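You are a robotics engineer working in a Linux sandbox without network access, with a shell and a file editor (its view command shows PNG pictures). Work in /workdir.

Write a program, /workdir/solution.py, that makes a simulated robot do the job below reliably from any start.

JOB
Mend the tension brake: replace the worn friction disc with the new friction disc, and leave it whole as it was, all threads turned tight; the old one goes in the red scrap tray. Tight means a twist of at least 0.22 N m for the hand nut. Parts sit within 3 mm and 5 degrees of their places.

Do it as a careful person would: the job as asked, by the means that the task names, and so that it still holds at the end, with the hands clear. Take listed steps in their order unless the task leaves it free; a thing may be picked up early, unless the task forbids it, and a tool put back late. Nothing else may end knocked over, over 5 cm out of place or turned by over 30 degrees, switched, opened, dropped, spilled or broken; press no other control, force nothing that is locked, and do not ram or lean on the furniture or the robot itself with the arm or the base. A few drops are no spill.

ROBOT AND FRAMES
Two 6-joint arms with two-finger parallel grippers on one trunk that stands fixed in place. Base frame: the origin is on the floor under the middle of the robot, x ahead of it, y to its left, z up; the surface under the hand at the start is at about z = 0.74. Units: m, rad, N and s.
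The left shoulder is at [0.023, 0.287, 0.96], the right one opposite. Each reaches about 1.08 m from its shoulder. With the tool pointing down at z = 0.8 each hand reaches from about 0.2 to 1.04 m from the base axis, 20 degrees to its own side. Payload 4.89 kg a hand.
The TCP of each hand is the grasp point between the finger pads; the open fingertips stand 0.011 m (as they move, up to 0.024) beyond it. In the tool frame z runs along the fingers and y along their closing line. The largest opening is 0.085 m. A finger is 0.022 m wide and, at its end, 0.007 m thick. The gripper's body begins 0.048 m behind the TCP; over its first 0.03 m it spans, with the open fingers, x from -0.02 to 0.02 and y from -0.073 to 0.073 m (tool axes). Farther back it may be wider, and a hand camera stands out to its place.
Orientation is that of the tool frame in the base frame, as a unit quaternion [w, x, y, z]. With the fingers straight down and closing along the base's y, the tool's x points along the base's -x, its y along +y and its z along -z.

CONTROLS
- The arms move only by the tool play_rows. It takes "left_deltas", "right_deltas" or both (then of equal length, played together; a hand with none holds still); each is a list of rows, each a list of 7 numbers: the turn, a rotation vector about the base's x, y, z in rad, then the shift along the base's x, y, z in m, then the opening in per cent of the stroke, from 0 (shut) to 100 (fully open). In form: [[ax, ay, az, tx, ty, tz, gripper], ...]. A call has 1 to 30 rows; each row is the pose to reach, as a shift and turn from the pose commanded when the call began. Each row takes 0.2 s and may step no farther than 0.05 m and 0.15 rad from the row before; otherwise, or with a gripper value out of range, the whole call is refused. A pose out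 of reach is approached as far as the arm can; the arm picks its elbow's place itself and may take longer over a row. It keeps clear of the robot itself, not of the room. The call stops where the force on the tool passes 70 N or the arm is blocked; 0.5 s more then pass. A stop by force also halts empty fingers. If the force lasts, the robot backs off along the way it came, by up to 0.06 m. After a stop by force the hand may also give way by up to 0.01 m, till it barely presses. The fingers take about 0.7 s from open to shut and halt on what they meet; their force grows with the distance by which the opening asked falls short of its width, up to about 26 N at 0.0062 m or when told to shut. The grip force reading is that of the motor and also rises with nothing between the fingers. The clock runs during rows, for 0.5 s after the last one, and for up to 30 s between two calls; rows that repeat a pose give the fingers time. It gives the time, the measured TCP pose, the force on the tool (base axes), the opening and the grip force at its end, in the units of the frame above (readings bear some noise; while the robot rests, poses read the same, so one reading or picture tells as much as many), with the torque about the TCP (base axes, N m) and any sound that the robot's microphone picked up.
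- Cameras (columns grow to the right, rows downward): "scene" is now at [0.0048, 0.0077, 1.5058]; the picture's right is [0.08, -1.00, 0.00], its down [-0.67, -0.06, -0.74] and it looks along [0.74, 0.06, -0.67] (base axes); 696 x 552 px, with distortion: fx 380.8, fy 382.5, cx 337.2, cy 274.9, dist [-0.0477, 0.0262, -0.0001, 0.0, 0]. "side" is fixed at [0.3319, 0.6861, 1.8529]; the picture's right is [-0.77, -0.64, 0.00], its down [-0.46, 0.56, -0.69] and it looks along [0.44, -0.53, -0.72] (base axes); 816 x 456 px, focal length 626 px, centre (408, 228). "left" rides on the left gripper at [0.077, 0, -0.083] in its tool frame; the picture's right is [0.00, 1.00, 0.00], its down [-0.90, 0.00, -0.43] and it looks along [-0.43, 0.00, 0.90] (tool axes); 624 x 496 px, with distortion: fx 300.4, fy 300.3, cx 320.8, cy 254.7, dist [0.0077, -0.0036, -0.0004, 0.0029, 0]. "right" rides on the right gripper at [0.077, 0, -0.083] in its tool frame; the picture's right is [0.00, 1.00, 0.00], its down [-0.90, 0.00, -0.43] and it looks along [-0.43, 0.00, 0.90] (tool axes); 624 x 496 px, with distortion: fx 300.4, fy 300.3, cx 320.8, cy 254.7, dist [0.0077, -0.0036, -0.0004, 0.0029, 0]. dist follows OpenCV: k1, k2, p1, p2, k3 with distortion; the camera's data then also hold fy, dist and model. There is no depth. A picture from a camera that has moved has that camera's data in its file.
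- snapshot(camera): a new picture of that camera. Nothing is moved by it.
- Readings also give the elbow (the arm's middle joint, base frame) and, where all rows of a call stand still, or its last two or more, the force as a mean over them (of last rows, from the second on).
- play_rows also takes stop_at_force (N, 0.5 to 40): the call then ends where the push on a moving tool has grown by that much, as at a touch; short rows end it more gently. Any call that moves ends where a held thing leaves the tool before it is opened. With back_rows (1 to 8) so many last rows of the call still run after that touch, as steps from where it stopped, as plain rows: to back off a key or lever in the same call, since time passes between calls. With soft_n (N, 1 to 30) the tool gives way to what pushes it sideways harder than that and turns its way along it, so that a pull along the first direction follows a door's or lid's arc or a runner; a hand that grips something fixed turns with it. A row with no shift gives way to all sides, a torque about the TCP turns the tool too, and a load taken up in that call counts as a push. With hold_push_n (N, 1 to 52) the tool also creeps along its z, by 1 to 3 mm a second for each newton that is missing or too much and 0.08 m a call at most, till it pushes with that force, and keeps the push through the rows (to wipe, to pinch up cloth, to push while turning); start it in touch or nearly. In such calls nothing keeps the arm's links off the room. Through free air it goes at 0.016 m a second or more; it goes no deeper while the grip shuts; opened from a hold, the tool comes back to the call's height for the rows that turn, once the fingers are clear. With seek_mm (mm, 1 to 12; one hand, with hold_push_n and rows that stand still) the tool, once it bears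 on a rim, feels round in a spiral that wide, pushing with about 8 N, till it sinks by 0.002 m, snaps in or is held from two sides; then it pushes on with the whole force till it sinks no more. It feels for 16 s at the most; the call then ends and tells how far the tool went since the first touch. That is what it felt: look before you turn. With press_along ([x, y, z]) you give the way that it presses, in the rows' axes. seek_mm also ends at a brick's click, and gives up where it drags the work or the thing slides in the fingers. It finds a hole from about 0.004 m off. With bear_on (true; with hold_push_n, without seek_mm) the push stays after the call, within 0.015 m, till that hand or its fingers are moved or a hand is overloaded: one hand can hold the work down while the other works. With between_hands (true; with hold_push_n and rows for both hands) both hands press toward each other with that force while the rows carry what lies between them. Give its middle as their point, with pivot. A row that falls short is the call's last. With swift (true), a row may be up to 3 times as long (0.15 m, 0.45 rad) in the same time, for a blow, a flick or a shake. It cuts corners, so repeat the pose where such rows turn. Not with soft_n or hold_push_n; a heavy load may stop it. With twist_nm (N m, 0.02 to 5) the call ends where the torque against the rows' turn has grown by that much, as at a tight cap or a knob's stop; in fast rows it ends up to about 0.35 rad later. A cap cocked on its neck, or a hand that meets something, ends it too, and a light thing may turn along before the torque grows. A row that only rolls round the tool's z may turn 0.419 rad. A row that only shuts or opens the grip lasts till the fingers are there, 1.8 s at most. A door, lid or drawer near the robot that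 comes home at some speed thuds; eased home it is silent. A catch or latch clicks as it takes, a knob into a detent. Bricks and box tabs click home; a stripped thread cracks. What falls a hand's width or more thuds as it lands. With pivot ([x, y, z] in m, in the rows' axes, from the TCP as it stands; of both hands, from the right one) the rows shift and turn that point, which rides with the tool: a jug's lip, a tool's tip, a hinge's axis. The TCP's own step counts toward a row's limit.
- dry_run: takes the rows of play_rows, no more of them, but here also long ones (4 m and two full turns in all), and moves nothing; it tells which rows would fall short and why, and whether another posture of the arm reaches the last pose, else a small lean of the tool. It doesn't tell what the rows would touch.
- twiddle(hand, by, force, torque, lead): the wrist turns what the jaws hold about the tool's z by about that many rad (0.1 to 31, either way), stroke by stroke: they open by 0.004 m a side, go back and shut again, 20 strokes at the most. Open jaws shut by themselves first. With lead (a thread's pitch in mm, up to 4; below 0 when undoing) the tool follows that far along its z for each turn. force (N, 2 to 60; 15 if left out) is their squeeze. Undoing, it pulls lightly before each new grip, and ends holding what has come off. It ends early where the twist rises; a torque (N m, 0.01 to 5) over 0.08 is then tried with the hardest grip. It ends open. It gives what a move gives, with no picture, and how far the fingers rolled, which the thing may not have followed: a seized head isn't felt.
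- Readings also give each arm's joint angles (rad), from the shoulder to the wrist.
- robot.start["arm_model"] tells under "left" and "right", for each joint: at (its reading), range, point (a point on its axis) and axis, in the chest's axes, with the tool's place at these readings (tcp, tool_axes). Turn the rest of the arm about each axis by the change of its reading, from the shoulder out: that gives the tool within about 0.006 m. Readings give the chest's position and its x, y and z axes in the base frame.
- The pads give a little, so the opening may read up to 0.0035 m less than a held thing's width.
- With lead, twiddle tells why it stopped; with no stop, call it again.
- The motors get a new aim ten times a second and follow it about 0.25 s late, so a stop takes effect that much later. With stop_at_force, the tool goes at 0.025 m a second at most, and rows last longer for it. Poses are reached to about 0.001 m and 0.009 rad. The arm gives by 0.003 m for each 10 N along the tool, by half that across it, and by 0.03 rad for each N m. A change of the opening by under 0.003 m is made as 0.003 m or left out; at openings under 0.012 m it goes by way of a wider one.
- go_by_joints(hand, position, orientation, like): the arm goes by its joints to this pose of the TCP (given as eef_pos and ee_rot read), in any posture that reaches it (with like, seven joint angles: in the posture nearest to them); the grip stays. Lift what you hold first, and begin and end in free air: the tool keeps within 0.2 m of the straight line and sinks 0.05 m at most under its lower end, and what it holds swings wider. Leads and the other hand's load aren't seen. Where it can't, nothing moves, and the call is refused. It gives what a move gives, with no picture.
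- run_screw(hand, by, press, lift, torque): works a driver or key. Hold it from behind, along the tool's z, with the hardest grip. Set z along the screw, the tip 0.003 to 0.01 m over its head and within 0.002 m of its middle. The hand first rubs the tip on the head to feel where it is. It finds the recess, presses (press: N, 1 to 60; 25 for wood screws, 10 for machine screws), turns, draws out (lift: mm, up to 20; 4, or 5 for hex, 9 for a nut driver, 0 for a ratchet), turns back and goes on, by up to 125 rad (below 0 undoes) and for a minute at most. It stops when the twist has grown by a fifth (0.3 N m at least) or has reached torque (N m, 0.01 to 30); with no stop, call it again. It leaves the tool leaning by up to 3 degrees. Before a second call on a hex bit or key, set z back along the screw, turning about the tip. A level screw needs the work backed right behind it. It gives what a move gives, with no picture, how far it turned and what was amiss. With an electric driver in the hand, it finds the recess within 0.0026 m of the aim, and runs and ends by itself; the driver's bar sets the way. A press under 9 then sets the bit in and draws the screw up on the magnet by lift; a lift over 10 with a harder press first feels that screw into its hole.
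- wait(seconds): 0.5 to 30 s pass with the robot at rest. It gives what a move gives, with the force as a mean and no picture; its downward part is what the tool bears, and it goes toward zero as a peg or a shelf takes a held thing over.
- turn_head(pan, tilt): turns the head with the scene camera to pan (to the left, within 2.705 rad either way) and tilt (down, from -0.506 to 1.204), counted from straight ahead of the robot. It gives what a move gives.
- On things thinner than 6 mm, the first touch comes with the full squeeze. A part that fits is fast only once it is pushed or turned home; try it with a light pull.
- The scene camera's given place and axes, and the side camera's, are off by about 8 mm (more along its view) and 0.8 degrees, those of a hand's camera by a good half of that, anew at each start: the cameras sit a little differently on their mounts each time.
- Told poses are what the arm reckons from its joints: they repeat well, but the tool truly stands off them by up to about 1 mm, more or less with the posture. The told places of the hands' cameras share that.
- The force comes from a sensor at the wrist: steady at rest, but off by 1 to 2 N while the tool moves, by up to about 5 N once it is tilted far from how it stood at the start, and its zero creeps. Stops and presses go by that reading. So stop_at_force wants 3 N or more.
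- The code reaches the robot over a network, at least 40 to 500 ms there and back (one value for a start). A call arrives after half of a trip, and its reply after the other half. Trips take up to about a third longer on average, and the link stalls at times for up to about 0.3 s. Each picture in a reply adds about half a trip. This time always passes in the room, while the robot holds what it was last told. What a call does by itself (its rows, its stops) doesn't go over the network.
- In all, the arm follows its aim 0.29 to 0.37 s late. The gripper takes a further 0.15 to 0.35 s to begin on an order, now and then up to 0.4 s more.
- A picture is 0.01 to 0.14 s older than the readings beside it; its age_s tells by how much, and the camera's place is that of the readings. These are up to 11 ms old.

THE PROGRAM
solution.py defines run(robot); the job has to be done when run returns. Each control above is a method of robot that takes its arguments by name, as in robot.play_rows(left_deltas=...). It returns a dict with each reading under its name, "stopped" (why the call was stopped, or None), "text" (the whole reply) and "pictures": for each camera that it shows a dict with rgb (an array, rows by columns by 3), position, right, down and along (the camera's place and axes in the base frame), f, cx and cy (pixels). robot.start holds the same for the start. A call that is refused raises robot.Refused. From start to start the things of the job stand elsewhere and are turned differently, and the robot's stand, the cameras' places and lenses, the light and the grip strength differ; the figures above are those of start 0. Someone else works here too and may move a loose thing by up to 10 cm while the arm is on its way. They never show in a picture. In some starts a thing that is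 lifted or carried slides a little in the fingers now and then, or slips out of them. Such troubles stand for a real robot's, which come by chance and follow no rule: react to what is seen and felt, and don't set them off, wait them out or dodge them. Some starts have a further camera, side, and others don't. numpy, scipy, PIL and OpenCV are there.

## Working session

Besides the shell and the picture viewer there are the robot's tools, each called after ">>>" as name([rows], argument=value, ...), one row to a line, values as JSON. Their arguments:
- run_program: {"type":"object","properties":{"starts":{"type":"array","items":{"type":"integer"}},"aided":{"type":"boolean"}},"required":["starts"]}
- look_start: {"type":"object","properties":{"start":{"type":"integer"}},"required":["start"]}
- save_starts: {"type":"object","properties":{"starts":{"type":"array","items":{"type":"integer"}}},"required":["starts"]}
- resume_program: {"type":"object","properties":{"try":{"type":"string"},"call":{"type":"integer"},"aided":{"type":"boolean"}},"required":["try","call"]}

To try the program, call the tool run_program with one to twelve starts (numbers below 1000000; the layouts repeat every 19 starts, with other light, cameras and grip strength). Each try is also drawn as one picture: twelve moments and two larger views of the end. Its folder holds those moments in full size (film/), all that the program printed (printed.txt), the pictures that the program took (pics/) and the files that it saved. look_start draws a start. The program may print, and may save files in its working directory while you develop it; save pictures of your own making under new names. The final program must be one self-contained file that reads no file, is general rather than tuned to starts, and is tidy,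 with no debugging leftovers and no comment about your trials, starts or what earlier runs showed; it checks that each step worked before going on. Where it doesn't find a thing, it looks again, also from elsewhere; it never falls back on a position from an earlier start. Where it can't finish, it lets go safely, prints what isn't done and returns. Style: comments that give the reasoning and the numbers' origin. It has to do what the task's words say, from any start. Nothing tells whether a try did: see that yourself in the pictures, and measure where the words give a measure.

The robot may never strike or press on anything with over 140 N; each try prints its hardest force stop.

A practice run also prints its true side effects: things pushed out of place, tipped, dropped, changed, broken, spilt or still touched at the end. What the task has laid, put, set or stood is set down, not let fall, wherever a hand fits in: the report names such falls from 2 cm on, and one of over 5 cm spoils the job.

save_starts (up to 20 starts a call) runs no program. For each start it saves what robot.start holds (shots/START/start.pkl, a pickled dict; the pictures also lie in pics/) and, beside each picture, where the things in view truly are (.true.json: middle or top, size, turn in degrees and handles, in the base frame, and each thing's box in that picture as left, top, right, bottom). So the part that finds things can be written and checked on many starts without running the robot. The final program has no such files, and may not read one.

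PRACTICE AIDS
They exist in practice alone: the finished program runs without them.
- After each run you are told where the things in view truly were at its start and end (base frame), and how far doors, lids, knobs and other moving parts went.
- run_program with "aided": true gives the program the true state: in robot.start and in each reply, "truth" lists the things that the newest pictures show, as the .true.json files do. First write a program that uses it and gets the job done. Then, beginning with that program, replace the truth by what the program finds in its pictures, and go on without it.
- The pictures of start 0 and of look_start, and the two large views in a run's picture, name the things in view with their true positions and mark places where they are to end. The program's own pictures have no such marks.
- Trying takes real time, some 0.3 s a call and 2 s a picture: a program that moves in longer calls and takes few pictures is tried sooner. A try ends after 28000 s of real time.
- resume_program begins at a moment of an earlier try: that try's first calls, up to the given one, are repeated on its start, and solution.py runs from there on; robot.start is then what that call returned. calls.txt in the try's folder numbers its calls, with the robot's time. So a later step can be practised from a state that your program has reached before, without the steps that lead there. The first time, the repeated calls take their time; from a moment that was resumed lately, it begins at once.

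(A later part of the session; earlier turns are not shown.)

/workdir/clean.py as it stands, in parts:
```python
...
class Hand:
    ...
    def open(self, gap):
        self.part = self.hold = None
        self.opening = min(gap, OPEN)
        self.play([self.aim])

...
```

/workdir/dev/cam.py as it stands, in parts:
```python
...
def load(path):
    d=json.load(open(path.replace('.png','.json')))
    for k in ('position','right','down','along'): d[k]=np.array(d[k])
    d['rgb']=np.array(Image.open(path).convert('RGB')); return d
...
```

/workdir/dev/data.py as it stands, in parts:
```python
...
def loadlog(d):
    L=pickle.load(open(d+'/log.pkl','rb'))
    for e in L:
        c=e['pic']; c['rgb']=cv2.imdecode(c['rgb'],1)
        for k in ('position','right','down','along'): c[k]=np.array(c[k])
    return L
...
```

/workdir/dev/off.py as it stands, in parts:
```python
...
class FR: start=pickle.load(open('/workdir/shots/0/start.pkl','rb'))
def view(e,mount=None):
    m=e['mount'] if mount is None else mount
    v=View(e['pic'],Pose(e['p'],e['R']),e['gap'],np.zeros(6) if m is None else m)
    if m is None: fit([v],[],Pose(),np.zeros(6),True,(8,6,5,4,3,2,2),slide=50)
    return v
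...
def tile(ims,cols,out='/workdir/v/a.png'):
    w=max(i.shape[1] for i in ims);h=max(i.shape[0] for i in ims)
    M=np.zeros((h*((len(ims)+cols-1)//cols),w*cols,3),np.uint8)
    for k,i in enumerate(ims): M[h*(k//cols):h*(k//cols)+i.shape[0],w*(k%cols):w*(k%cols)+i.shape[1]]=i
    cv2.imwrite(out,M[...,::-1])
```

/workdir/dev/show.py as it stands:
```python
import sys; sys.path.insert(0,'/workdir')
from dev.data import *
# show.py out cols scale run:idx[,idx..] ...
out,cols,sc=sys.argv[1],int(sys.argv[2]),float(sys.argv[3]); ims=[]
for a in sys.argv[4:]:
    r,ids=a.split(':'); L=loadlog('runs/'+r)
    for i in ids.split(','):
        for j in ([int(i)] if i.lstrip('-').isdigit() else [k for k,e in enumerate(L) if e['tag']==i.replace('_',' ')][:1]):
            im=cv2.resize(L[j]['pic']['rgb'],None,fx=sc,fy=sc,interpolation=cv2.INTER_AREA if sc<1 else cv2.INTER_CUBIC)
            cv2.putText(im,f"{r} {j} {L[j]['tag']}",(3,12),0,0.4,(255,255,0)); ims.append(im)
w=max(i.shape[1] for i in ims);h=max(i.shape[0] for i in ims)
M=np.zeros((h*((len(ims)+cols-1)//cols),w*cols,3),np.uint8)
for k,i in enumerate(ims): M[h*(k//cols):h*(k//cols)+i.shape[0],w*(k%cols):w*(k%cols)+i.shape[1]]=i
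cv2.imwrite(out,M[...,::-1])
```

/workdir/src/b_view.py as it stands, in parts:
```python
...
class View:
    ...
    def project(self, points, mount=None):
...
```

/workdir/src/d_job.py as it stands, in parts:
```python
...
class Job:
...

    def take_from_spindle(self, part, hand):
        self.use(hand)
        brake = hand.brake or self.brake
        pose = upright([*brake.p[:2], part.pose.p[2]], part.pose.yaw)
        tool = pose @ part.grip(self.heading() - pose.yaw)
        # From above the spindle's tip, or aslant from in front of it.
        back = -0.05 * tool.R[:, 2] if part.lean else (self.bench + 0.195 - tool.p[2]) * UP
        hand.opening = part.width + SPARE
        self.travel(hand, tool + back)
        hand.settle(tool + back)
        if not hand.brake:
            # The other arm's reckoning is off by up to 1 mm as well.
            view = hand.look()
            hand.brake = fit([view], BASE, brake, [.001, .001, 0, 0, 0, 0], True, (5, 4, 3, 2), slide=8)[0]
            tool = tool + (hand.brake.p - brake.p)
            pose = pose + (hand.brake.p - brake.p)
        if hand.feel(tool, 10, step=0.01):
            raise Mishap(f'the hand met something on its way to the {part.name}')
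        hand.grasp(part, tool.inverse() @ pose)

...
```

```bash
cd /workdir; sed -e 's/look_at/LA/; s/take_from_/T_/; s/travel\/move/trv/' runs/016_start2/trace.txt | cut -c1-215 | sed -n 10,250p | awk 'NR<=8 || NR>22'
```

```text
10 18.4 l find_supplies/locate/LA/trv [ 761.  -100.   965.4] f [0.5, 0.3, -0.2] tz 0.02 gap 0.0853  
11 18.4 l find_supplies/locate/LA/look [ 761.  -100.   965.4] f [0.5, 0.3, -0.2] tz 0.02 gap 0.0853  
12 23.9 l find_supplies/locate/LA/use/trv [ 449.9  524.8 1069.9] f [0.6, 0.0, -0.4] tz -0.01 gap 0.0853  
13 28.4 r find_supplies/locate/LA/trv [ 877.  -150.6  934.1] f [0.2, -0.1, 0.0] tz 0.0 gap 0.0853  
14 28.4 r find_supplies/locate/LA/look [ 877.  -150.6  934.1] f [0.2, -0.1, 0.0] tz 0.0 gap 0.0853  
15 33.6 r nut>ben/T_spindle/use/trv [ 449.7 -525.  1070.4] f [-0.2, 0.6, -0.4] tz 0.0 gap 0.0853  
16 38.1 l nut>ben/T_spindle/trv [880.3 150.3 935.5] f [0.6, -0.3, -0.2] tz 0.0 gap 0.0572  
17 40.2 l nut>ben/T_spindle/feel/move [880.2 150.4 905.8] f [0.3, -0.2, 0.2] tz 0.01 gap 0.0572  
32 78.0 l nut>ben/unscrew/regrip/settle/move [880.  150.2 909.7] f [0.6, -0.2, -0.5] tz 0.0 gap 0.0529  
33 80.2 l nut>ben/unscrew/regrip/grasp [880.1 149.9 909.9] f [0.6, 0.2, -0.7] tz 0.01 gap 0.0413  
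34 84.7 l nut>ben/unscrew/roll [880.  149.8 911.4] f [-0.2, 0.3, -2.9] tz 0.01 gap 0.0408 held_err [ 0.   0.2 -0.9] tilt 0 yaw -138.0 
35 86.1 l nut>ben/unscrew/regrip/open [880.1 149.9 912.6] f [0.3, 0.2, 0.1] tz 0.01 gap 0.0529  
36 89.4 l nut>ben/unscrew/regrip/roll [880.  150.3 912.6] f [1.2, -0.2, 0.1] tz 0.01 gap 0.0532  
37 90.6 l nut>ben/unscrew/regrip/settle/move [880.1 150.1 910.9] f [0.9, 0.0, 0.5] tz 0.01 gap 0.0529  
38 92.8 l nut>ben/unscrew/regrip/grasp [880.1 149.9 911. ] f [0.6, 0.3, 0.1] tz 0.0 gap 0.0413  
39 97.4 l nut>ben/unscrew/roll [880.1 149.8 912.6] f [-0.1, 0.1, -2.8] tz -0.01 gap 0.0413 held_err [-0.1  0.2 -1.1] tilt 0 yaw 160.0 
40 98.7 l nut>ben/unscrew/regrip/open [880.1 149.8 914.9] f [0.6, -0.2, -0.3] tz 0.0 gap 0.0532  
41 102.2 l nut>ben/unscrew/regrip/roll [880.2 150.2 915.1] f [0.3, -0.1, -0.5] tz 0.02 gap 0.0532  
42 103.4 l nut>ben/unscrew/regrip/settle/move [879.9 150.3 911.8] f [0.3, -0.1, 0.2] tz 0.04 gap 0.0532  
43 105.6 l nut>ben/unscrew/regrip/grasp [880.  150.1 912. ] f [0.4, 0.2, 0.0] tz 0.03 gap 0.0413  
44 110.2 l nut>ben/unscrew/roll [880.  149.9 913.7] f [0.5, 0.3, -3.1] tz -0.01 gap 0.0413 held_err [ 0.   0.1 -0.2] tilt 0 yaw 98.0 
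45 111.8 l nut>ben/unscrew/regrip/open [879.9 149.7 914.6] f [0.7, -0.2, -0.7] tz 0.01 gap 0.0529  
46 115.1 l nut>ben/unscrew/regrip/roll [879.6 150.2 914.5] f [0.8, -0.3, 0.0] tz 0.0 gap 0.0529  
47 116.2 l nut>ben/unscrew/regrip/settle/move [879.6 150.1 914.6] f [0.9, -0.7, 0.1] tz -0.01 gap 0.0529  
48 118.7 l nut>ben/unscrew/regrip/grasp [879.7 149.8 914.8] f [1.0, -0.3, 2.4] tz 0.0 gap 0.0413  
49 123.2 l nut>ben/unscrew/roll [880.4 149.8 920. ] f [0.7, 0.1, -0.7] tz -0.02 gap 0.0408 held_err [-0.4  0.2 -2.5] tilt 0 yaw 39.0 
50 124.5 l nut>ben/unscrew/regrip/open [880.3 149.8 921. ] f [0.8, 0.1, -0.3] tz 0.0 gap 0.0529  
51 128.1 l nut>ben/unscrew/regrip/roll [880.3 150.2 920.5] f [0.4, 0.0, -0.3] tz 0.0 gap 0.0529  
52 129.2 l nut>ben/unscrew/regrip/settle/move [880.4 150.2 915.4] f [0.4, 0.1, 0.0] tz 0.02 gap 0.0529  
53 131.6 l nut>ben/unscrew/regrip/grasp [880.4 150.1 915.6] f [0.2, 0.2, 0.2] tz 0.0 gap 0.0413  
54 136.2 l nut>ben/unscrew/roll [879.8 150.2 928.9] f [0.4, 0.2, -0.5] tz -0.01 gap 0.0413 held_err [-0.7  0.8 -1.4] tilt 0 yaw -21.0 
55 138.4 l nut>ben/unscrew/roll [879.6 150.1 928.6] f [0.4, 0.1, -0.7] tz 0.01 gap 0.0413 held_err [ 1.3 -0.1 -1.1] tilt 0 yaw -160.0 
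56 142.5 l nut>ben/park/set_down/trv [729.6 150.1 780.1] f [0.6, 0.1, -0.2] tz 0.02 gap 0.0413 held_err [ 0.4 -0.1 -1.6] tilt 0 yaw -160.0 
57 144.8 l nut>ben/park/set_down/feel/move [730.3 150.  768.3] f [0.5, 0.0, 1.1] tz 0.04 gap 0.0413 held_err [ 0.7  0.  -0.8] tilt 0 yaw -160.0 ["stopped in row 9 (left hand): the force on the tool changed by as muc
58 146.2 l nut>ben/park/set_down/open [730.3 149.9 768.3] f [0.2, 0.1, 0.8] tz 0.03 gap 0.0572  
59 147.6 l nut>ben/park/set_down/move [729.9 149.9 810.4] f [0.5, 0.1, -0.4] tz -0.01 gap 0.0572  
60 149.9 l collar>ben/T_spindle/trv [880.2 150.2 935.7] f [0.1, 0.0, 0.1] tz 0.0 gap 0.0505  
61 152.6 l collar>ben/T_spindle/feel/move [879.9 150.2 892.6] f [0.6, 0.0, 0.3] tz 0.01 gap 0.0505  
62 155.0 l collar>ben/T_spindle/grasp [879.9 150.1 892.7] f [0.8, 0.2, 0.1] tz 0.03 gap 0.034  
63 157.3 l collar>ben/lift_off/feel/move [879.8 150.1 925.9] f [0.4, 0.2, -1.0] tz -0.01 gap 0.034 held_err [ 0.2 -0.1 -0.1] tilt 0 yaw -90.0 
64 161.3 l collar>ben/park/set_down/trv [759.7 255.8 778.1] f [0.1, -0.3, -0.1] tz 0.02 gap 0.034 held_err [ 0.3  0.2 -0.3] tilt 0 yaw -90.0 
65 163.8 l collar>ben/park/set_down/feel/move [759.9 255.4 765.9] f [0.4, -0.2, 0.7] tz 0.03 gap 0.034 held_err [ 0.1  0.6 -0.1] tilt 0 yaw -90.0 ["stopped in row 10 (left hand): the force on the tool changed by as 
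66 165.2 l collar>ben/park/set_down/open [759.9 255.4 765.9] f [0.1, -0.2, 0.3] tz 0.05 gap 0.05  
67 166.3 l collar>ben/park/set_down/move [760.  255.6 796.7] f [0.9, -0.2, -0.5] tz 0.0 gap 0.05  
68 169.1 l spring>ben/T_spindle/trv [880.1 150.3 935.5] f [0.4, 0.4, -0.1] tz 0.0 gap 0.0381  
69 172.8 l spring>ben/T_spindle/feel/move [880.  150.6 867.1] f [0.2, -0.1, 0.7] tz 0.0 gap 0.0381  
70 174.3 l spring>ben/T_spindle/grasp [880.1 150.5 867.3] f [0.5, -0.1, 1.0] tz 0.01 gap 0.0219  
71 178.1 l spring>ben/lift_off/feel/move [879.7 150.3 932.5] f [0.2, 0.2, -0.4] tz -0.03 gap 0.0219 held_err [ 0.3 -0.3 -0.3] tilt 0 yaw -90.0 
72 181.9 l spring>ben/park/set_down/trv [744.5  60.5 784.3] f [0.1, -0.1, 0.2] tz 0.0 gap 0.0219 held_err [ 0.5  0.5 -0.1] tilt 0 yaw -90.0 
73 184.3 l spring>ben/park/set_down/feel/move [744.7  60.6 772.6] f [1.0, -0.5, 1.2] tz 0.03 gap 0.0219 held_err [ 0.3  0.4 -0.4] tilt 0 yaw -90.0 ["stopped in row 9 (left hand): the force on the tool changed by as 
74 185.7 l spring>ben/park/set_down/open [744.7  60.6 772.6] f [0.8, -0.5, 0.5] tz 0.01 gap 0.0381  
75 187.1 l spring>ben/park/set_down/move [744.8  60.6 824. ] f [0.3, 0.0, -0.5] tz -0.02 gap 0.0381  
76 189.4 l plate>ben/T_spindle/trv [879.6 151.1 935.1] f [0.5, -0.3, 0.1] tz -0.01 gap 0.0459  
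77 190.6 l plate>ben/T_spindle/settle/move [880.7 150.  935.4] f [0.4, -0.1, 0.4] tz -0.01 gap 0.0459  
78 194.8 l plate>ben/T_spindle/feel/move [880.2 149.8 852.8] f [0.5, 0.3, 0.7] tz 0.02 gap 0.0459  
79 197.3 l plate>ben/T_spindle/grasp [880.2 149.9 852.8] f [0.4, 0.3, 1.0] tz 0.03 gap 0.03  
80 201.6 l plate>ben/lift_off/feel/move [880.3 149.7 933.9] f [0.5, 0.1, -2.4] tz -0.03 gap 0.03 held_err [-0.3  0.3 -0.7] tilt 0 yaw -90.0 
81 204.4 l plate>ben/park/set_down/trv [754.  107.6 850.6] f [0.7, -0.1, 0.1] tz 0.02 gap 0.0 held_err [ 21.2   6.3 -77.4] tilt 0 yaw -86.0 ['stopped in row 10 (left hand): the held thing left the tool; the commande
82 206.5 l plate>ben/recover/wait [753.8 107.6 850.7] f [1.0, -0.4, 0.2] tz 0.02 gap 0.0 held_err [ 21.4   6.3 -77.5] tilt 0 yaw -86.0 
83 208.0 l plate>ben/recover/open [753.9 107.6 850.7] f [0.9, -0.4, -0.2] tz 0.01 gap 0.0464  
84 210.9 l plate>ben/recover/back_off/feel/move [753.9 107.7 900.3] f [0.2, 0.1, -0.5] tz -0.02 gap 0.0467  
85 212.7 l plate>ben/locate/LA/trv [675.9 107.5 982.9] f [0.9, -0.1, 0.1] tz 0.0 gap 0.0853  
86 212.7 l plate>ben/locate/LA/look [675.9 107.5 982.9] f [0.9, -0.1, 0.1] tz 0.0 gap 0.0853  
87 221.3 l plate>ben/locate/LA/trv [773.  114.9 836.8] f [0.1, 0.3, 0.2] tz 0.0 gap 0.0853  
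88 221.3 l plate>ben/locate/LA/look [773.  114.9 836.8] f [0.1, 0.3, 0.2] tz 0.0 gap 0.0853  
89 231.2 l plate>ben/T_bench/trv [775.6 114.2 801.9] f [0.9, -0.3, -0.3] tz 0.0 gap 0.0464  
90 233.4 l plate>ben/T_bench/feel/move [775.7 114.  773.7] f [1.0, 0.2, 0.4] tz 0.0 gap 0.0464  
91 233.4 l plate>ben/T_bench/look [775.7 114.  773.7] f [1.0, 0.2, 0.4] tz 0.0 gap 0.0464  
92 235.4 l plate>ben/T_bench/grasp [775.7 114.  773.8] f [0.6, 0.8, 0.4] tz -0.01 gap 0.03  
93 237.3 l plate>ben/T_bench/feel/move [775.3 114.  793.4] f [0.4, 0.4, -2.3] tz 0.0 gap 0.03 held_err [-0.3 -0.1 -0.2] tilt 0 yaw -85.0 
94 240.4 l plate>ben/park/set_down/trv [655.2  75.5 786. ] f [0.5, 0.5, -1.9] tz 0.02 gap 0.03 held_err [-0.6 -0.6 -0.8] tilt 0 yaw -89.0 
95 242.8 l plate>ben/park/set_down/feel/move [655.4  75.4 773.7] f [0.9, -0.1, -1.7] tz 0.02 gap 0.03 held_err [-0.7  0.5 -0.5] tilt 0 yaw -89.0 ["stopped in row 9 (left hand): the force on the tool changed by as mu
96 244.1 l plate>ben/park/set_down/open [655.4  75.4 773.8] f [0.7, 0.2, 0.5] tz 0.0 gap 0.0464  
97 245.3 l plate>ben/park/set_down/move [655.4  75.2 809.4] f [0.5, -0.1, -0.4] tz -0.02 gap 0.0464  
98 247.6 l drum>ben/T_spindle/trv [841.9 150.5 868.2] f [1.2, 1.3, -1.0] tz -0.1 gap 0.0543  
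99 250.6 l drum>ben/T_spindle/feel/move [874.1 150.4 830. ] f [1.1, 1.6, -0.8] tz -0.11 gap 0.0543  
100 253.0 l drum>ben/T_spindle/grasp [874.  150.2 829.9] f [1.1, 1.6, -0.7] tz -0.1 gap 0.0381  
101 258.5 l drum>ben/lift_off/feel/move [874.3 150.  941.1] f [1.0, 1.7, -4.5] tz -0.13 gap 0.0381 held_err [-0.2 -0.1 -0.6] tilt 0 yaw -90.0 
102 263.2 l drum>ben/park/set_down/trv [754.3 -44.9 793.4] f [1.3, 1.4, -3.7] tz -0.08 gap 0.0381 held_err [-0.2 -0.2 -0.9] tilt 0 yaw -90.0 
103 265.7 l drum>ben/park/set_down/feel/move [754.7 -44.6 780.8] f [1.0, 1.3, -2.3] tz -0.09 gap 0.0381 held_err [-0.6 -0.4 -0.3] tilt 0 yaw -90.0 ["stopped in row 9 (left hand): the force on the tool changed by as 
104 267.1 l drum>ben/park/set_down/open [754.7 -44.6 780.9] f [0.8, 1.5, -0.5] tz -0.1 gap 0.0543  
105 268.4 l drum>ben/park/set_down/move [754.5 -44.7 830.8] f [1.3, 1.1, -1.1] tz -0.1 gap 0.0543  
106 273.4 l disc>tra/locate/LA/use/trv [ 450.   524.7 1070. ] f [-0.3, 0.0, -0.2] tz -0.01 gap 0.0543  
107 277.9 r disc>tra/locate/LA/trv [ 883.5 -148.6  933.9] f [0.0, 0.2, -0.1] tz -0.01 gap 0.0853  
108 277.9 r disc>tra/locate/LA/look [ 883.5 -148.6  933.9] f [0.0, 0.2, -0.1] tz -0.01 gap 0.0853  
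109 281.7 r disc>tra/T_spindle/trv [843.5 150.2 832.9] f [0.5, 0.3, 0.8] tz 0.0 gap 0.0724  
110 281.7 r disc>tra/T_spindle/look [843.5 150.2 832.9] f [0.5, 0.3, 0.8] tz 0.0 gap 0.0724  
111 285.0 r disc>tra/T_spindle/feel/move [875.9 149.8 794.9] f [0.5, 0.0, 0.8] tz 0.02 gap 0.0724  
112 287.4 r disc>tra/T_spindle/grasp [875.8 149.8 795. ] f [0.8, 0.2, 0.8] tz 0.0 gap 0.0559  
113 293.1 r disc>tra/lift_off/feel/move [876.  150.2 914.8] f [0.7, 0.4, -0.3] tz -0.04 gap 0.0559 held_err [-0.2 -0.3 -3.1] tilt 1 yaw -90.0 
114 298.7 r disc>tra/scrap/set_down/trv [ 963.5 -150.7  779.5] f [0.6, 0.1, 0.6] tz 0.01 gap 0.0559 held_err [ 0.3 -0.3 -2.8] tilt 1 yaw -90.0 
115 301.3 r disc>tra/scrap/set_down/feel/move [ 963.8 -150.8  767.9] f [0.9, 0.0, 1.5] tz 0.01 gap 0.0559 held_err [ 0.  -0.2 -3.2] tilt 0 yaw -90.0 ["stopped in row 10 (right hand): the force on the tool changed by
116 302.6 r disc>tra/scrap/set_down/open [ 963.8 -150.8  767.9] f [0.7, 0.3, 0.7] tz -0.01 gap 0.0729  
117 303.8 r disc>tra/scrap/set_down/move [ 963.9 -151.1  796.7] f [0.8, 0.1, 0.4] tz -0.02 gap 0.0729  
118 308.9 r disc>spi/locate/LA/use/trv [ 450.6 -524.5 1070. ] f [0.6, 0.6, -0.2] tz -0.01 gap 0.0729  
119 312.5 l disc>spi/locate/LA/trv [854.6 435.7 833.6] f [0.3, 0.6, 0.2] tz 0.01 gap 0.0853  
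120 312.5 l disc>spi/locate/LA/look [854.6 435.7 833.6] f [0.3, 0.6, 0.2] tz 0.01 gap 0.0853  
121 315.1 l disc>spi/T_bench/trv [844.4 423.4 798.2] f [1.9, 1.3, -1.0] tz -0.06 gap 0.0724  
122 317.1 l disc>spi/T_bench/feel/move [844.5 423.  776.8] f [1.3, 1.2, -0.5] tz -0.05 gap 0.0724  
123 317.1 l disc>spi/T_bench/look [844.5 423.  776.8] f [1.3, 1.2, -0.5] tz -0.05 gap 0.0724  
124 319.7 l disc>spi/T_bench/grasp [844.5 423.  777.1] f [1.3, 1.1, -0.5] tz -0.04 gap 0.0551  
125 321.7 l disc>spi/T_bench/feel/move [844.6 423.1 797.2] f [1.6, 1.6, -1.8] tz -0.12 gap 0.0551 held_err [ 0.2 -0.1 -0.5] tilt 0 yaw 28.0 
126 326.9 l disc>spi/thread_on/trv [875.9 150.1 917.9] f [1.1, 1.8, -0.8] tz -0.11 gap 0.0551 held_err [-0.1 -0.1 -0.2] tilt 0 yaw 28.0 
127 326.9 l disc>spi/thread_on/check_hold/look [875.9 150.1 917.9] f [1.1, 1.8, -0.8] tz -0.11 gap 0.0551 held_err [-0.1 -0.1 -0.2] tilt 0 yaw 28.0 
128 328.2 l disc>spi/thread_on/settle/move [875.8 150.3 908.8] f [1.3, 1.8, -1.0] tz -0.1 gap 0.0551 held_err [ 0.  -0.3 -1.1] tilt 0 yaw 28.0 
129 330.7 l disc>spi/thread_on/feel/move [875.8 150.2 893.6] f [1.1, 1.5, -1.0] tz -0.09 gap 0.0551 held_err [ 0.  -0.2 -0.9] tilt 0 yaw 28.0 
130 336.0 l disc>spi/thread_on/feel/move [876.1 149.9 794.9] f [1.8, 1.3, -0.4] tz -0.06 gap 0.0551 held_err [-0.3  0.2 -0.2] tilt 0 yaw 28.0 ["stopped in row 22 (left hand): the force on the tool changed by as much
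131 337.3 l disc>spi/thread_on/open [876.  149.9 794.8] f [1.2, 1.2, -1.2] tz -0.05 gap 0.0721  
132 340.3 l disc>spi/thread_on/back_off/feel/move [843.8 149.6 832.8] f [1.3, 1.2, -1.9] tz -0.06 gap 0.0721  
133 342.8 l drum>spi/locate/LA/trv [755.3 -45.3 843.8] f [1.0, 0.1, 0.4] tz 0.01 gap 0.0853  
134 342.8 l drum>spi/locate/LA/look [755.3 -45.3 843.8] f [1.0, 0.1, 0.4] tz 0.01 gap 0.0853  
135 345.7 l drum>spi/T_bench/trv [755.2 -44.7 823.1] f [1.5, 1.2, -1.0] tz -0.06 gap 0.054  
136 348.5 l drum>spi/T_bench/feel/move [755.  -44.7 780.9] f [1.3, 1.3, -0.3] tz -0.06 gap 0.054  
137 348.5 l drum>spi/T_bench/look [755.  -44.7 780.9] f [1.3, 1.3, -0.3] tz -0.06 gap 0.054  
138 351.1 l drum>spi/T_bench/grasp [754.9 -44.5 780.9] f [1.6, 1.7, -0.9] tz -0.12 gap 0.0381  
139 353.1 l drum>spi/T_bench/feel/move [754.9 -44.3 800.7] f [1.1, 1.2, -4.9] tz -0.1 gap 0.0381 held_err [-1.2  0.4 -0.2] tilt 0 yaw -90.0 
140 357.4 l drum>spi/thread_on/trv [874.6 150.1 943.8] f [1.2, 1.2, -3.7] tz -0.07 gap 0.0381 held_err [-0.9  0.1 -0.3] tilt 0 yaw -90.0 
141 358.6 l drum>spi/thread_on/settle/move [874.4 150.2 944.1] f [1.2, 1.0, -4.1] tz -0.04 gap 0.0381 held_err [-1.3 -0.3 -0.5] tilt 1 yaw -89.0 
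142 358.6 l drum>spi/thread_on/check_hold/look [874.4 150.2 944.1] f [1.2, 1.0, -4.1] tz -0.04 gap 0.0381 held_err [-1.3 -0.3 -0.5] tilt 1 yaw -89.0 
143 359.9 l drum>spi/thread_on/settle/move [874.1 150.  935. ] f [1.3, 1.6, -3.8] tz -0.1 gap 0.0381 held_err [-1.  -0.1 -0.5] tilt 1 yaw -89.0 
144 362.4 l drum>spi/thread_on/feel/move [874.3 149.6 920.4] f [3.9, 1.0, -3.5] tz -0.04 gap 0.0381 held_err [-1.3  0.2 -0.9] tilt 0 yaw -89.0 
145 367.2 l drum>spi/thread_on/feel/move [874.2 149.9 830.1] f [1.3, 1.7, -2.2] tz -0.07 gap 0.0381 held_err [-0.2  0.1 -0.6] tilt 0 yaw -89.0 ["stopped in row 20 (left hand): the force on the tool changed by as muc
146 368.5 l drum>spi/thread_on/open [874.3 149.9 830.2] f [1.0, 1.6, -0.7] tz -0.08 gap 0.0543  
147 371.5 l drum>spi/thread_on/back_off/feel/move [842.1 149.7 867.9] f [1.2, 1.3, -1.3] tz -0.09 gap 0.0543  
148 373.9 l plate>spi/locate/LA/trv [650.4  75.3 836.9] f [0.6, 0.2, 0.1] tz 0.01 gap 0.0853  
149 373.9 l plate>spi/locate/LA/look [650.4  75.3 836.9] f [0.6, 0.2, 0.1] tz 0.01 gap 0.0853  
150 382.9 l plate>spi/T_bench/trv [655.   75.6 801.1] f [0.9, -0.3, -0.3] tz 0.03 gap 0.0464  
151 385.1 l plate>spi/T_bench/feel/move [654.8  75.5 773.4] f [-0.1, 0.7, 0.3] tz 0.02 gap 0.0464  
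152 385.1 l plate>spi/T_bench/look [654.8  75.5 773.4] f [-0.1, 0.7, 0.3] tz 0.02 gap 0.0464  
153 387.0 l plate>spi/T_bench/grasp [654.8  75.5 773.4] f [0.3, 0.5, 0.2] tz 0.01 gap 0.03  
154 389.0 l plate>spi/T_bench/feel/move [654.6  75.7 793.7] f [0.7, -0.2, -2.4] tz 0.0 gap 0.03 held_err [-0.   0.1 -0.5] tilt 0 yaw -89.0 
155 393.7 l plate>spi/thread_on/trv [880.6 149.8 936. ] f [0.2, -0.6, -2.2] tz 0.0 gap 0.03 held_err [-0.7  0.1  0.2] tilt 0 yaw -90.0 
156 394.9 l plate>spi/thread_on/settle/move [879.7 150.4 937.4] f [0.3, -0.6, -2.4] tz -0.01 gap 0.03 held_err [ 0.2 -0.5 -0.2] tilt 0 yaw -90.0 
157 394.9 l plate>spi/thread_on/check_hold/look [879.7 150.4 937.4] f [0.3, -0.6, -2.4] tz -0.01 gap 0.03 held_err [ 0.2 -0.5 -0.2] tilt 0 yaw -90.0 
158 396.2 l plate>spi/thread_on/settle/move [879.7 150.4 928.1] f [0.3, -0.4, -1.9] tz 0.0 gap 0.03 held_err [-0.8 -0.5  0.1] tilt 0 yaw -90.0 
159 398.8 l plate>spi/thread_on/feel/move [880.  150.  912.8] f [0.8, 0.3, -1.6] tz 0.01 gap 0.03 held_err [-0.1 -0.1 -0.6] tilt 0 yaw -90.0 
160 402.5 l plate>spi/thread_on/feel/move [880.2 150.1 852.3] f [0.0, -0.1, 0.5] tz 0.02 gap 0.03 held_err [-0.4 -0.2 -0.1] tilt 0 yaw -90.0 ["stopped in row 14 (left hand): the force on the tool changed by as much 
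161 403.9 l plate>spi/thread_on/open [880.2 150.1 852.3] f [-0.1, -0.2, 0.5] tz 0.02 gap 0.0464  
162 406.8 l plate>spi/thread_on/back_off/feel/move [880.  149.9 901.8] f [0.5, -0.1, -0.1] tz -0.01 gap 0.0464  
163 409.0 l spring>spi/locate/LA/trv [740.6  60.4 845.2] f [0.8, 0.1, 0.0] tz 0.01 gap 0.0853  
164 409.0 l spring>spi/locate/LA/look [740.6  60.4 845.2] f [0.8, 0.1, 0.0] tz 0.01 gap 0.0853  
165 411.3 l spring>spi/T_bench/trv [744.5  60.5 816.7] f [0.5, 0.1, 0.3] tz 0.01 gap 0.0381  
166 414.0 l spring>spi/T_bench/feel/move [744.5  60.7 772.9] f [0.9, -0.2, 0.2] tz 0.03 gap 0.0381  
167 414.0 l spring>spi/T_bench/look [744.5  60.7 772.9] f [0.9, -0.2, 0.2] tz 0.03 gap 0.0381  
168 415.8 l spring>spi/T_bench/grasp [744.5  60.7 772.9] f [0.9, 0.1, 0.1] tz 0.04 gap 0.0219  
169 417.7 l spring>spi/T_bench/feel/move [744.8  60.6 792.7] f [0.4, -0.4, -0.7] tz 0.0 gap 0.0219 held_err [ 0.3  0.3 -0.5] tilt 0 yaw -90.0 
170 421.3 l spring>spi/thread_on/trv [880.2 150.1 935.3] f [0.7, -0.2, -0.8] tz 0.02 gap 0.0219 held_err [ 0.9 -0.2 -1.1] tilt 0 yaw -90.0 
171 421.3 l spring>spi/thread_on/check_hold/look [880.2 150.1 935.3] f [0.7, -0.2, -0.8] tz 0.02 gap 0.0219 held_err [ 0.9 -0.2 -1.1] tilt 0 yaw -90.0 
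172 422.6 l spring>spi/thread_on/settle/move [880.3 150.1 927. ] f [0.8, 0.2, -0.2] tz 0.03 gap 0.0219 held_err [-0.2 -0.2 -0.8] tilt 0 yaw -90.0 
173 425.1 l spring>spi/thread_on/feel/move [880.3 149.9 911.7] f [0.3, -0.2, -0.1] tz 0.02 gap 0.0219 held_err [ 0.8  0.  -0.5] tilt 0 yaw -90.0 
174 428.1 l spring>spi/thread_on/feel/move [880.5 149.9 867.9] f [0.3, 0.1, 0.9] tz 0.03 gap 0.0219 held_err [ 0.6  0.  -0.7] tilt 0 yaw -90.0 ["stopped in row 11 (left hand): the force on the tool changed by as muc
175 429.4 l spring>spi/thread_on/open [880.4 149.8 867.9] f [0.4, -0.1, 0.2] tz 0.02 gap 0.0381  
176 432.5 l spring>spi/thread_on/back_off/feel/move [880.1 149.7 917.3] f [0.5, -0.2, -0.9] tz 0.0 gap 0.0381  
177 434.9 l collar>spi/locate/LA/trv [755.9 254.8 834.5] f [0.7, -0.1, 0.3] tz 0.03 gap 0.0848  
178 434.9 l collar>spi/locate/LA/look [755.9 254.8 834.5] f [0.7, -0.1, 0.3] tz 0.03 gap 0.0848  
179 436.7 l collar>spi/T_bench/trv [760.5 255.  788.2] f [0.0, -0.4, 0.8] tz 0.03 gap 0.05  
180 438.6 l collar>spi/T_bench/feel/move [760.5 255.  765.7] f [0.6, -0.5, 0.2] tz 0.04 gap 0.05  
181 438.6 l collar>spi/T_bench/look [760.5 255.  765.7] f [0.6, -0.5, 0.2] tz 0.04 gap 0.05  
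182 440.6 l collar>spi/T_bench/grasp [760.5 255.1 765.8] f [0.6, -0.6, 0.2] tz 0.03 gap 0.034  
183 442.5 l collar>spi/T_bench/feel/move [760.4 255.1 785.3] f [1.0, -0.1, -1.2] tz -0.01 gap 0.034 held_err [-0.1 -0.2 -0.5] tilt 0 yaw -90.0 
184 446.3 l collar>spi/thread_on/trv [880.3 149.9 928.4] f [0.2, 0.1, -0.8] tz 0.01 gap 0.034 held_err [-0.  -0.  -0.6] tilt 0 yaw -90.0 
185 446.3 l collar>spi/thread_on/check_hold/look [880.3 149.9 928.4] f [0.2, 0.1, -0.8] tz 0.01 gap 0.034 held_err [-0.  -0.  -0.6] tilt 0 yaw -90.0 
186 447.6 l collar>spi/thread_on/settle/move [880.4 150.1 920.4] f [0.0, 0.1, -0.2] tz 0.02 gap 0.034 held_err [-0.1 -0.2 -0.6] tilt 0 yaw -90.0 
187 450.1 l collar>spi/thread_on/feel/move [880.7 150.2 904.5] f [0.8, -0.3, 0.1] tz 0.02 gap 0.034 held_err [-0.4 -0.3 -0.7] tilt 0 yaw -90.0 
188 451.9 l collar>spi/thread_on/feel/move [880.7 150.3 892.8] f [0.1, 0.0, 1.3] tz 0.03 gap 0.034 held_err [-0.4 -0.4  0. ] tilt 0 yaw -90.0 ["stopped in row 5 (left hand): the force on the tool changed by as much 
189 453.3 l collar>spi/thread_on/open [880.7 150.3 892.8] f [0.2, 0.0, 0.5] tz 0.03 gap 0.05  
190 456.2 l collar>spi/thread_on/back_off/feel/move [880.7 150.  942.6] f [0.2, 0.0, 0.2] tz 0.01 gap 0.05  
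191 458.4 l nut>spi/locate/LA/trv [725.7 149.8 839.9] f [0.9, 0.1, 0.2] tz 0.02 gap 0.0853  
192 458.4 l nut>spi/locate/LA/look [725.7 149.8 839.9] f [0.9, 0.1, 0.2] tz 0.02 gap 0.0853  
193 460.1 l nut>spi/T_bench/trv [731.7 150.1 801.6] f [0.4, -0.1, 0.5] tz 0.0 gap 0.0572  
194 462.5 l nut>spi/T_bench/feel/move [731.7 150.1 767.8] f [0.1, -0.1, 0.4] tz 0.01 gap 0.0572  
195 462.5 l nut>spi/T_bench/look [731.7 150.1 767.8] f [0.1, -0.1, 0.4] tz 0.01 gap 0.0572  
196 465.1 l nut>spi/T_bench/grasp [731.7 150.2 767.8] f [0.2, 0.0, 0.5] tz 0.02 gap 0.0413  
197 467.1 l nut>spi/T_bench/feel/move [731.3 150.2 787.8] f [0.3, 0.3, -0.8] tz 0.0 gap 0.0413 held_err [ -0.   -0.3 -11.3] tilt 0 yaw -159.0 
198 471.0 l nut>spi/thread_on/trv [880.6 149.9 931.9] f [0.9, -0.2, 1.8] tz 0.01 gap 0.0413 held_err [-7.3  0.  -9.4] tilt 45 yaw -148.0 
199 471.0 l nut>spi/thread_on/check_hold/look [880.6 149.9 931.9] f [0.9, -0.2, 1.8] tz 0.01 gap 0.0413 held_err [-7.3  0.  -9.4] tilt 45 yaw -148.0 
200 472.3 l nut>spi/thread_on/settle/move [881.  149.  930.8] f [1.4, -2.0, 15.9] tz 0.02 gap 0.0408 held_err [-6.8 -0.  -8.3] tilt 46 yaw -145.0 
201 473.5 l nut>spi/thread_on/settle/move [879.4 149.1 924.1] f [-2.6, -4.2, 19.2] tz 0.04 gap 0.0408 held_err [-7.  -0.  -1.6] tilt 39 yaw -147.0 
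202 474.6 l nut>spi/thread_on/settle/move [880.  149.6 923.8] f [-5.4, -5.2, 22.6] tz 0.03 gap 0.0408 held_err [-7.7  0.5 -1.3] tilt 38 yaw -147.0 
203 476.4 l nut>spi/thread_on/screw_on [881.  151.8 924.2] f [-0.1, -1.8, 4.2] tz 0.01 gap 0.0408 held_err [-7.7  0.2 -1.7] tilt 38 yaw -147.0 
204 478.8 l nut>spi/thread_on/screw_on/roll [881.9 153.  922. ] f [3.5, 1.3, 2.8] tz 0.01 gap 0.0408 held_err [ 6.7  3.  -1.5] tilt 39 yaw 55.0 
205 480.6 l nut>spi/thread_on/screw_on/regrip/open [882. 153. 922.] f [0.3, -0.6, 0.1] tz -0.01 gap 0.0529  ['heard: thud']
206 484.1 l nut>spi/thread_on/screw_on/regrip/roll [881.2 152.5 920.2] f [0.3, -0.2, 0.3] tz 0.0 gap 0.0529  
207 485.3 l nut>spi/thread_on/screw_on/regrip/settle/move [881.6 152.6 923.4] f [0.6, 0.1, 0.1] tz 0.0 gap 0.0529  
208 486.4 l nut>spi/thread_on/screw_on/regrip/settle/move [879.7 150.5 923.9] f [0.6, 0.1, -0.4] tz 0.01 gap 0.0529  
209 488.4 l nut>spi/thread_on/screw_on/regrip/grasp [879.7 150.5 923.8] f [0.7, 0.0, -0.2] tz 0.0 gap 0.0  
210 489.9 l nut>spi/thread_on/screw_on/regrip/grasp [879.7 150.5 923.8] f [0.5, -0.1, -0.4] tz 0.01 gap 0.0  
211 492.0 l nut>spi/recover/wait [879.7 150.5 923.8] f [0.6, 0.1, -0.4] tz 0.02 gap 0.0  
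212 493.8 l nut>spi/recover/open [879.7 150.5 923.8] f [0.6, 0.2, -0.2] tz 0.01 gap 0.0572  
213 496.7 l nut>spi/recover/back_off/feel/move [879.7 150.6 973.5] f [0.2, 0.3, 0.0] tz 0.0 gap 0.0572  
214 498.9 l nut>spi/recover/roll [879.8 150.  974.1] f [0.4, -0.1, 0.3] tz 0.0 gap 0.0572  
215 500.6 l nut>spi/locate/LA/trv [801.5 150.2 982.9] f [0.8, 0.2, -0.7] tz 0.02 gap 0.0853  
216 500.6 l nut>spi/locate/LA/look [801.5 150.2 982.9] f [0.8, 0.2, -0.7] tz 0.02 gap 0.0853  
217 503.7 l nut>spi/locate/LA/trv [1006.3   99.2  842.1] f [7.1, -0.7, 10.5] tz -0.13 gap 0.0853  
218 503.7 l nut>spi/locate/LA/look [1006.3   99.2  842.1] f [7.1, -0.7, 10.5] tz -0.13 gap 0.0853  
219 506.6 l nut>spi/locate/LA/trv [892.4 223.8 931.7] f [1.2, 0.3, -0.7] tz -0.01 gap 0.0853  
220 506.6 l nut>spi/locate/LA/look [892.4 223.8 931.7] f [1.2, 0.3, -0.7] tz -0.01 gap 0.0853  
221 509.2 l nut>spi/locate/LA/trv [1000.4   90.3  842.7] f [5.3, -2.2, 11.2] tz 0.06 gap 0.0853  
222 509.2 l nut>spi/locate/LA/look [1000.4   90.3  842.7] f [5.3, -2.2, 11.2] tz 0.06 gap 0.0853  
223 512.1 l nut>spi/locate/LA/trv [892.5 223.6 931.9] f [1.2, 0.5, 0.1] tz -0.04 gap 0.0853  
224 512.1 l nut>spi/locate/LA/look [892.5 223.6 931.9] f [1.2, 0.5, 0.1] tz -0.04 gap 0.0853  
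225 514.8 l nut>spi/locate/LA/trv [1000.7   91.2  842.7] f [6.7, -1.3, 11.5] tz -0.06 gap 0.0853  
226 514.8 l nut>spi/locate/LA/look [1000.7   91.2  842.7] f [6.7, -1.3, 11.5] tz -0.06 gap 0.0853  
227 517.6 l nut>spi/locate/LA/trv [892.1 223.9 932. ] f [1.2, 0.1, -0.1] tz -0.03 gap 0.0853  
228 517.6 l nut>spi/locate/LA/look [892.1 223.9 932. ] f [1.2, 0.1, -0.1] tz -0.03 gap 0.0853  
229 520.3 l nut>spi/locate/LA/trv [1000.9   90.5  842.6] f [5.6, -1.6, 10.4] tz 0.0 gap 0.0853  
230 520.3 l nut>spi/locate/LA/look [1000.9   90.5  842.6] f [5.6, -1.6, 10.4] tz 0.0 gap 0.0853  
231 523.1 l nut>spi/locate/LA/trv [892.1 224.  931.7] f [0.6, 0.0, 0.0] tz 0.01 gap 0.0853  
232 523.1 l nut>spi/locate/LA/look [892.1 224.  931.7] f [0.6, 0.0, 0.0] tz 0.01 gap 0.0853  
233 525.8 l nut>spi/locate/LA/trv [1000.6   90.6  843. ] f [5.5, -1.8, 11.4] tz 0.01 gap 0.0853  
234 525.8 l nut>spi/locate/LA/look [1000.6   90.6  843. ] f [5.5, -1.8, 11.4] tz 0.01 gap 0.0853  
235 528.3 l nut>spi/locate/LA/trv [975.6 204.5 847.4] f [1.0, 0.0, -0.2] tz 0.02 gap 0.0853  
236 528.3 l nut>spi/locate/LA/look [975.6 204.5 847.4] f [1.0, 0.0, -0.2] tz 0.02 gap 0.0853  
237 531.0 l nut>spi/locate/LA/trv [841.8 150.6 983.1] f [1.0, -0.1, -0.3] tz 0.0 gap 0.0853  
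238 531.0 l nut>spi/locate/LA/look [841.8 150.6 983.1] f [1.0, -0.1, -0.3] tz 0.0 gap 0.0853  
239 534.2 l nut>spi/locate/LA/trv [1007.7  103.9  842. ] f [3.7, -0.1, 10.7] tz -0.08 gap 0.0853  
240 534.2 l nut>spi/locate/LA/look [1007.7  103.9  842. ] f [3.7, -0.1, 10.7] tz -0.08 gap 0.0853  
241 536.7 l nut>spi/locate/LA/trv [975.  204.3 847.2] f [1.0, 0.0, -0.3] tz 0.02 gap 0.0853  
242 536.7 l nut>spi/locate/LA/look [975.  204.3 847.2] f [1.0, 0.0, -0.3] tz 0.02 gap 0.0853  
243 540.8 l nut>spi/locate/LA/trv [601.7 150.8 983.2] f [1.2, -0.3, -0.2] tz -0.01 gap 0.0853  
244 540.8 l nut>spi/locate/LA/look [601.7 150.8 983.2] f [1.2, -0.3, -0.2] tz -0.01 gap 0.0853  
245 544.7 l nut>spi/locate/LA/trv [973.4 205.7 847.6] f [1.4, 0.8, 0.1] tz -0.02 gap 0.0853  
246 544.7 l nut>spi/locate/LA/look [973.4 205.7 847.6] f [1.4, 0.8, 0.1] tz -0.02 gap 0.0853  
247 550.0 l withdraw/trv [ 449.5  524.6 1069.9] f [0.8, -0.5, -0.2] tz -0.01 gap 0.0853  
248 551.3 r withdraw/trv [ 450.4 -524.9 1070. ] f [0.0, 0.4, 0.3] tz -0.01 gap 0.0729  
```

```bash
cd /workdir && cat > dev/tr.sh <<'E'
#!/bin/bash
# tr.sh run from to
sed -e 's/look_at/LA/; s/take_from_/T_/; s/travel\/move/trv/; s/feel\/move/feel/; s/stopped in row [0-9]* ([a-z]* hand)://; s/the force on the tool changed by as much.*/TOUCH/; s/held_err/he/; s/  */ /g; s/\[ /[/g' /workdir/runs/$1/trace.txt | sed -n "$2,$3p" | cut -c1-${4:-190}
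E
chmod +x dev/tr.sh; dev/tr.sh 016_start0 126 139; cat > dev/ls.py <<'E'
import sys; sys.path.insert(0,'/workdir')
from dev.data import *
L=pickle.load(open('/workdir/runs/'+sys.argv[1]+'/log.pkl','rb'))
print(' | '.join(f"{i}:{e['n']} {e['tag'].replace('/look_at','').replace('/look','').replace('take_from_','').replace('thread_on/','')}" for i,e in enumerate(L)))
E
python dev/ls.py 016_start0; python dev/show.py v/a.png 4 0.55 016_start0:-4,-3,-2,-1 016_start2:21,22,23,25
```

```text
126 341.5 r drum>spi/locate/LA/trv [640.3 -244.6 842.7] f [1.1, -0.1, 0.4] tz 0.0 gap 0.0852 
127 341.5 r drum>spi/locate/LA/look [640.3 -244.6 842.7] f [1.1, -0.1, 0.4] tz 0.0 gap 0.0852 
128 347.6 r drum>spi/T_bench/use/trv [449.7 -524.2 1069.9] f [0.7, -0.2, 0.6] tz -0.01 gap 0.0852 
129 353.5 l drum>spi/T_bench/trv [645.8 -247.4 821.6] f [-0.7, 0.1, -1.4] tz 0.0 gap 0.054 
130 356.4 l drum>spi/T_bench/feel [645.9 -247.1 779.7] f [0.3, -0.7, -0.7] tz 0.1 gap 0.054 
131 356.4 l drum>spi/T_bench/look [645.9 -247.1 779.7] f [0.3, -0.7, -0.7] tz 0.1 gap 0.054 
132 359.2 l drum>spi/recover/wait [645.9 -247.1 779.6] f [0.2, -0.8, -0.4] tz 0.1 gap 0.054 
133 360.7 l drum>spi/recover/open [645.8 -247.1 779.6] f [0.1, -1.2, -0.5] tz 0.14 gap 0.0701 
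134 363.8 l drum>spi/recover/back_off/feel [614.2 -247.3 817.9] f [0.1, -0.7, -0.9] tz 0.08 gap 0.0701 
135 369.8 l drum>spi/locate/LA/use/trv [449.9 524.8 1070.2] f [0.2, -0.3, -0.8] tz -0.01 gap 0.0701 
136 375.1 r drum>spi/locate/LA/trv [646.9 -246.7 842.4] f [0.2, 0.0, 0.7] tz 0.01 gap 0.0852 
137 375.1 r drum>spi/locate/LA/look [646.9 -246.7 842.4] f [0.2, 0.0, 0.7] tz 0.01 gap 0.0852 
138 377.2 l withdraw/trv [450. 524.8 1070.2] f [0.2, 0.1, -0.6] tz -0.01 gap 0.0701 
139 382.5 r withdraw/trv [449.7 -523.8 1069.6] f [0.9, -0.1, 0.5] tz -0.02 gap 0.0852 
0:3 find_brake | 1:5 find_brake | 2:7 find_brake | 3:9 find_brake | 4:12 find_supplies/locate | 5:14 find_supplies/locate | 6:17 find_supplies/locate | 7:19 find_supplies/locate | 8:99 disc>tra/locate | 9:101 disc>tra/spindle | 10:111 disc>spi/locate | 11:115 disc>spi/bench | 12:119 disc>spi/check_hold | 13:127 drum>spi/locate | 14:131 drum>spi/bench | 15:137 drum>spi/locate
```

View /workdir/v/a.png

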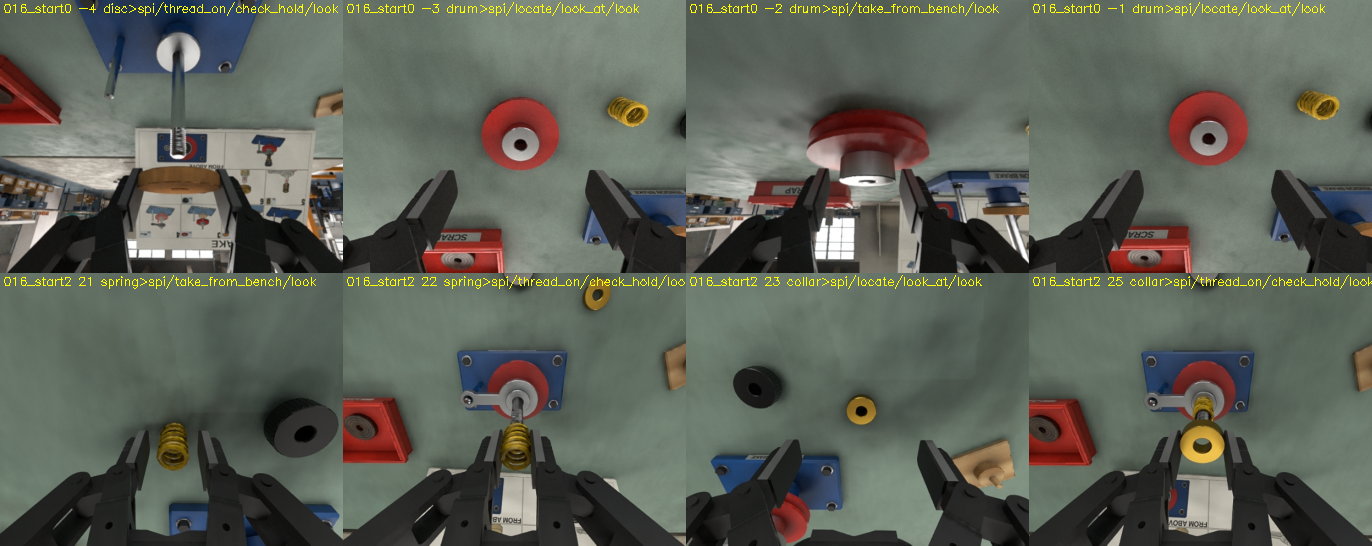

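```bash
cd /workdir && cat > dev/t4.py <<'E'
from off import *
L=loadlog('runs/016_start2')
print([ (i,e['n']) for i,e in enumerate(L)][-22:])
print(L[-1]['truth']['hand nut'], L[-1]['truth'].get('leaflet'))
m=FR.start['arm_model']['left']; np.set_printoptions(precision=3)
for k in m: print(k,np.array(m[k]).round(3).tolist())
def crop(e,n,r=60,sc=3,gain=1):
    v=view(e); c=np.rint(v.project(np.array(e['truth'][n]['centre']))).astype(int); im=np.pad(e['pic']['rgb'],((r,r),(r,r),(0,0)))[c[1]:c[1]+2*r,c[0]:c[0]+2*r]
    return cv2.resize((255*(im/255.)**gain).astype(np.uint8),None,fx=sc,fy=sc,interpolation=cv2.INTER_CUBIC)
ix={e['n']:e for e in L}
tile([crop(ix[n],'hand nut',r,180/r,.55) for n,r in((7,50),(195,90),(199,90),(218,60),(236,60),(220,40))],3)
E
python dev/t4.py; grep -c . runs/009_start*/printed.txt; grep -il "slip\|left the tool" runs/009_start*/printed.txt
```

```text
[(23, 178), (24, 181), (25, 185), (26, 192), (27, 195), (28, 199), (29, 216), (30, 218), (31, 220), (32, 222), (33, 224), (34, 226), (35, 228), (36, 230), (37, 232), (38, 234), (39, 236), (40, 238), (41, 240), (42, 242), (43, 244), (44, 246)]
{'name': 'hand nut', 'centre': [1.026, 0.194, 0.751], 'size': [0.041, 0.041, 0.022], 'yaw': 152.0, 'tilt': 0, 'foot_top_z': [0.74, 0.762]} {'name': 'leaflet', 'centre': [1.186, 0.153, 0.873], 'size': [0.42, 0.193, 0.265], 'yaw': -94.0, 'tilt': 0, 'foot_top_z': [0.74, 1.005]}
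at [0.273, 0.109, 0.0, 1.398, 1.506, 1.569, 0.273]
range [[-2.967, 2.967], [-1.658, 1.955], [0.0, 0.0], [0.035, 2.862], [-1.152, 4.765], [-2.967, 2.967], [-3.054, 3.054]]
point [[0.06, 0.42, 0.0], [0.023, 0.287, 0.0], [0.023, 0.287, 0.0], [0.102, 0.401, 0.422], [0.479, 0.295, 0.448], [0.445, 0.173, 0.448], [0.541, 0.146, 0.348]]
axis [[0.0, 0.0, -1.0], [0.27, 0.963, 0.0], [0.0, 0.0, 0.0], [0.27, 0.963, 0.0], [-0.27, -0.963, 0.0], [0.963, -0.27, -0.0], [0.001, 0.001, 1.0]]
runs/009_start0/printed.txt:168
runs/009_start1/printed.txt:169
runs/009_start10/printed.txt:170
runs/009_start11/printed.txt:19
runs/009_start12/printed.txt:163
runs/009_start2/printed.txt:162
runs/009_start3/printed.txt:168
runs/009_start4/printed.txt:49
runs/009_start5/printed.txt:163
runs/009_start6/printed.txt:162
runs/009_start7/printed.txt:19
runs/009_start9/printed.txt:163
runs/009_start11/printed.txt
runs/009_start4/printed.txt
runs/009_start7/printed.txtTraceback (most recent call last):
  File "/workdir/dev/t4.py", line 6, in <module>
    for k in m: print(k,np.array(m[k]).round(3).tolist())
                        ~~~~~~~~~~~~~~~~~~~~^^^
numpy._core._exceptions._UFuncOutputCastingError: Cannot cast ufunc 'multiply' output from dtype('float64') to dtype('bool') with casting rule 'same_kind'
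```

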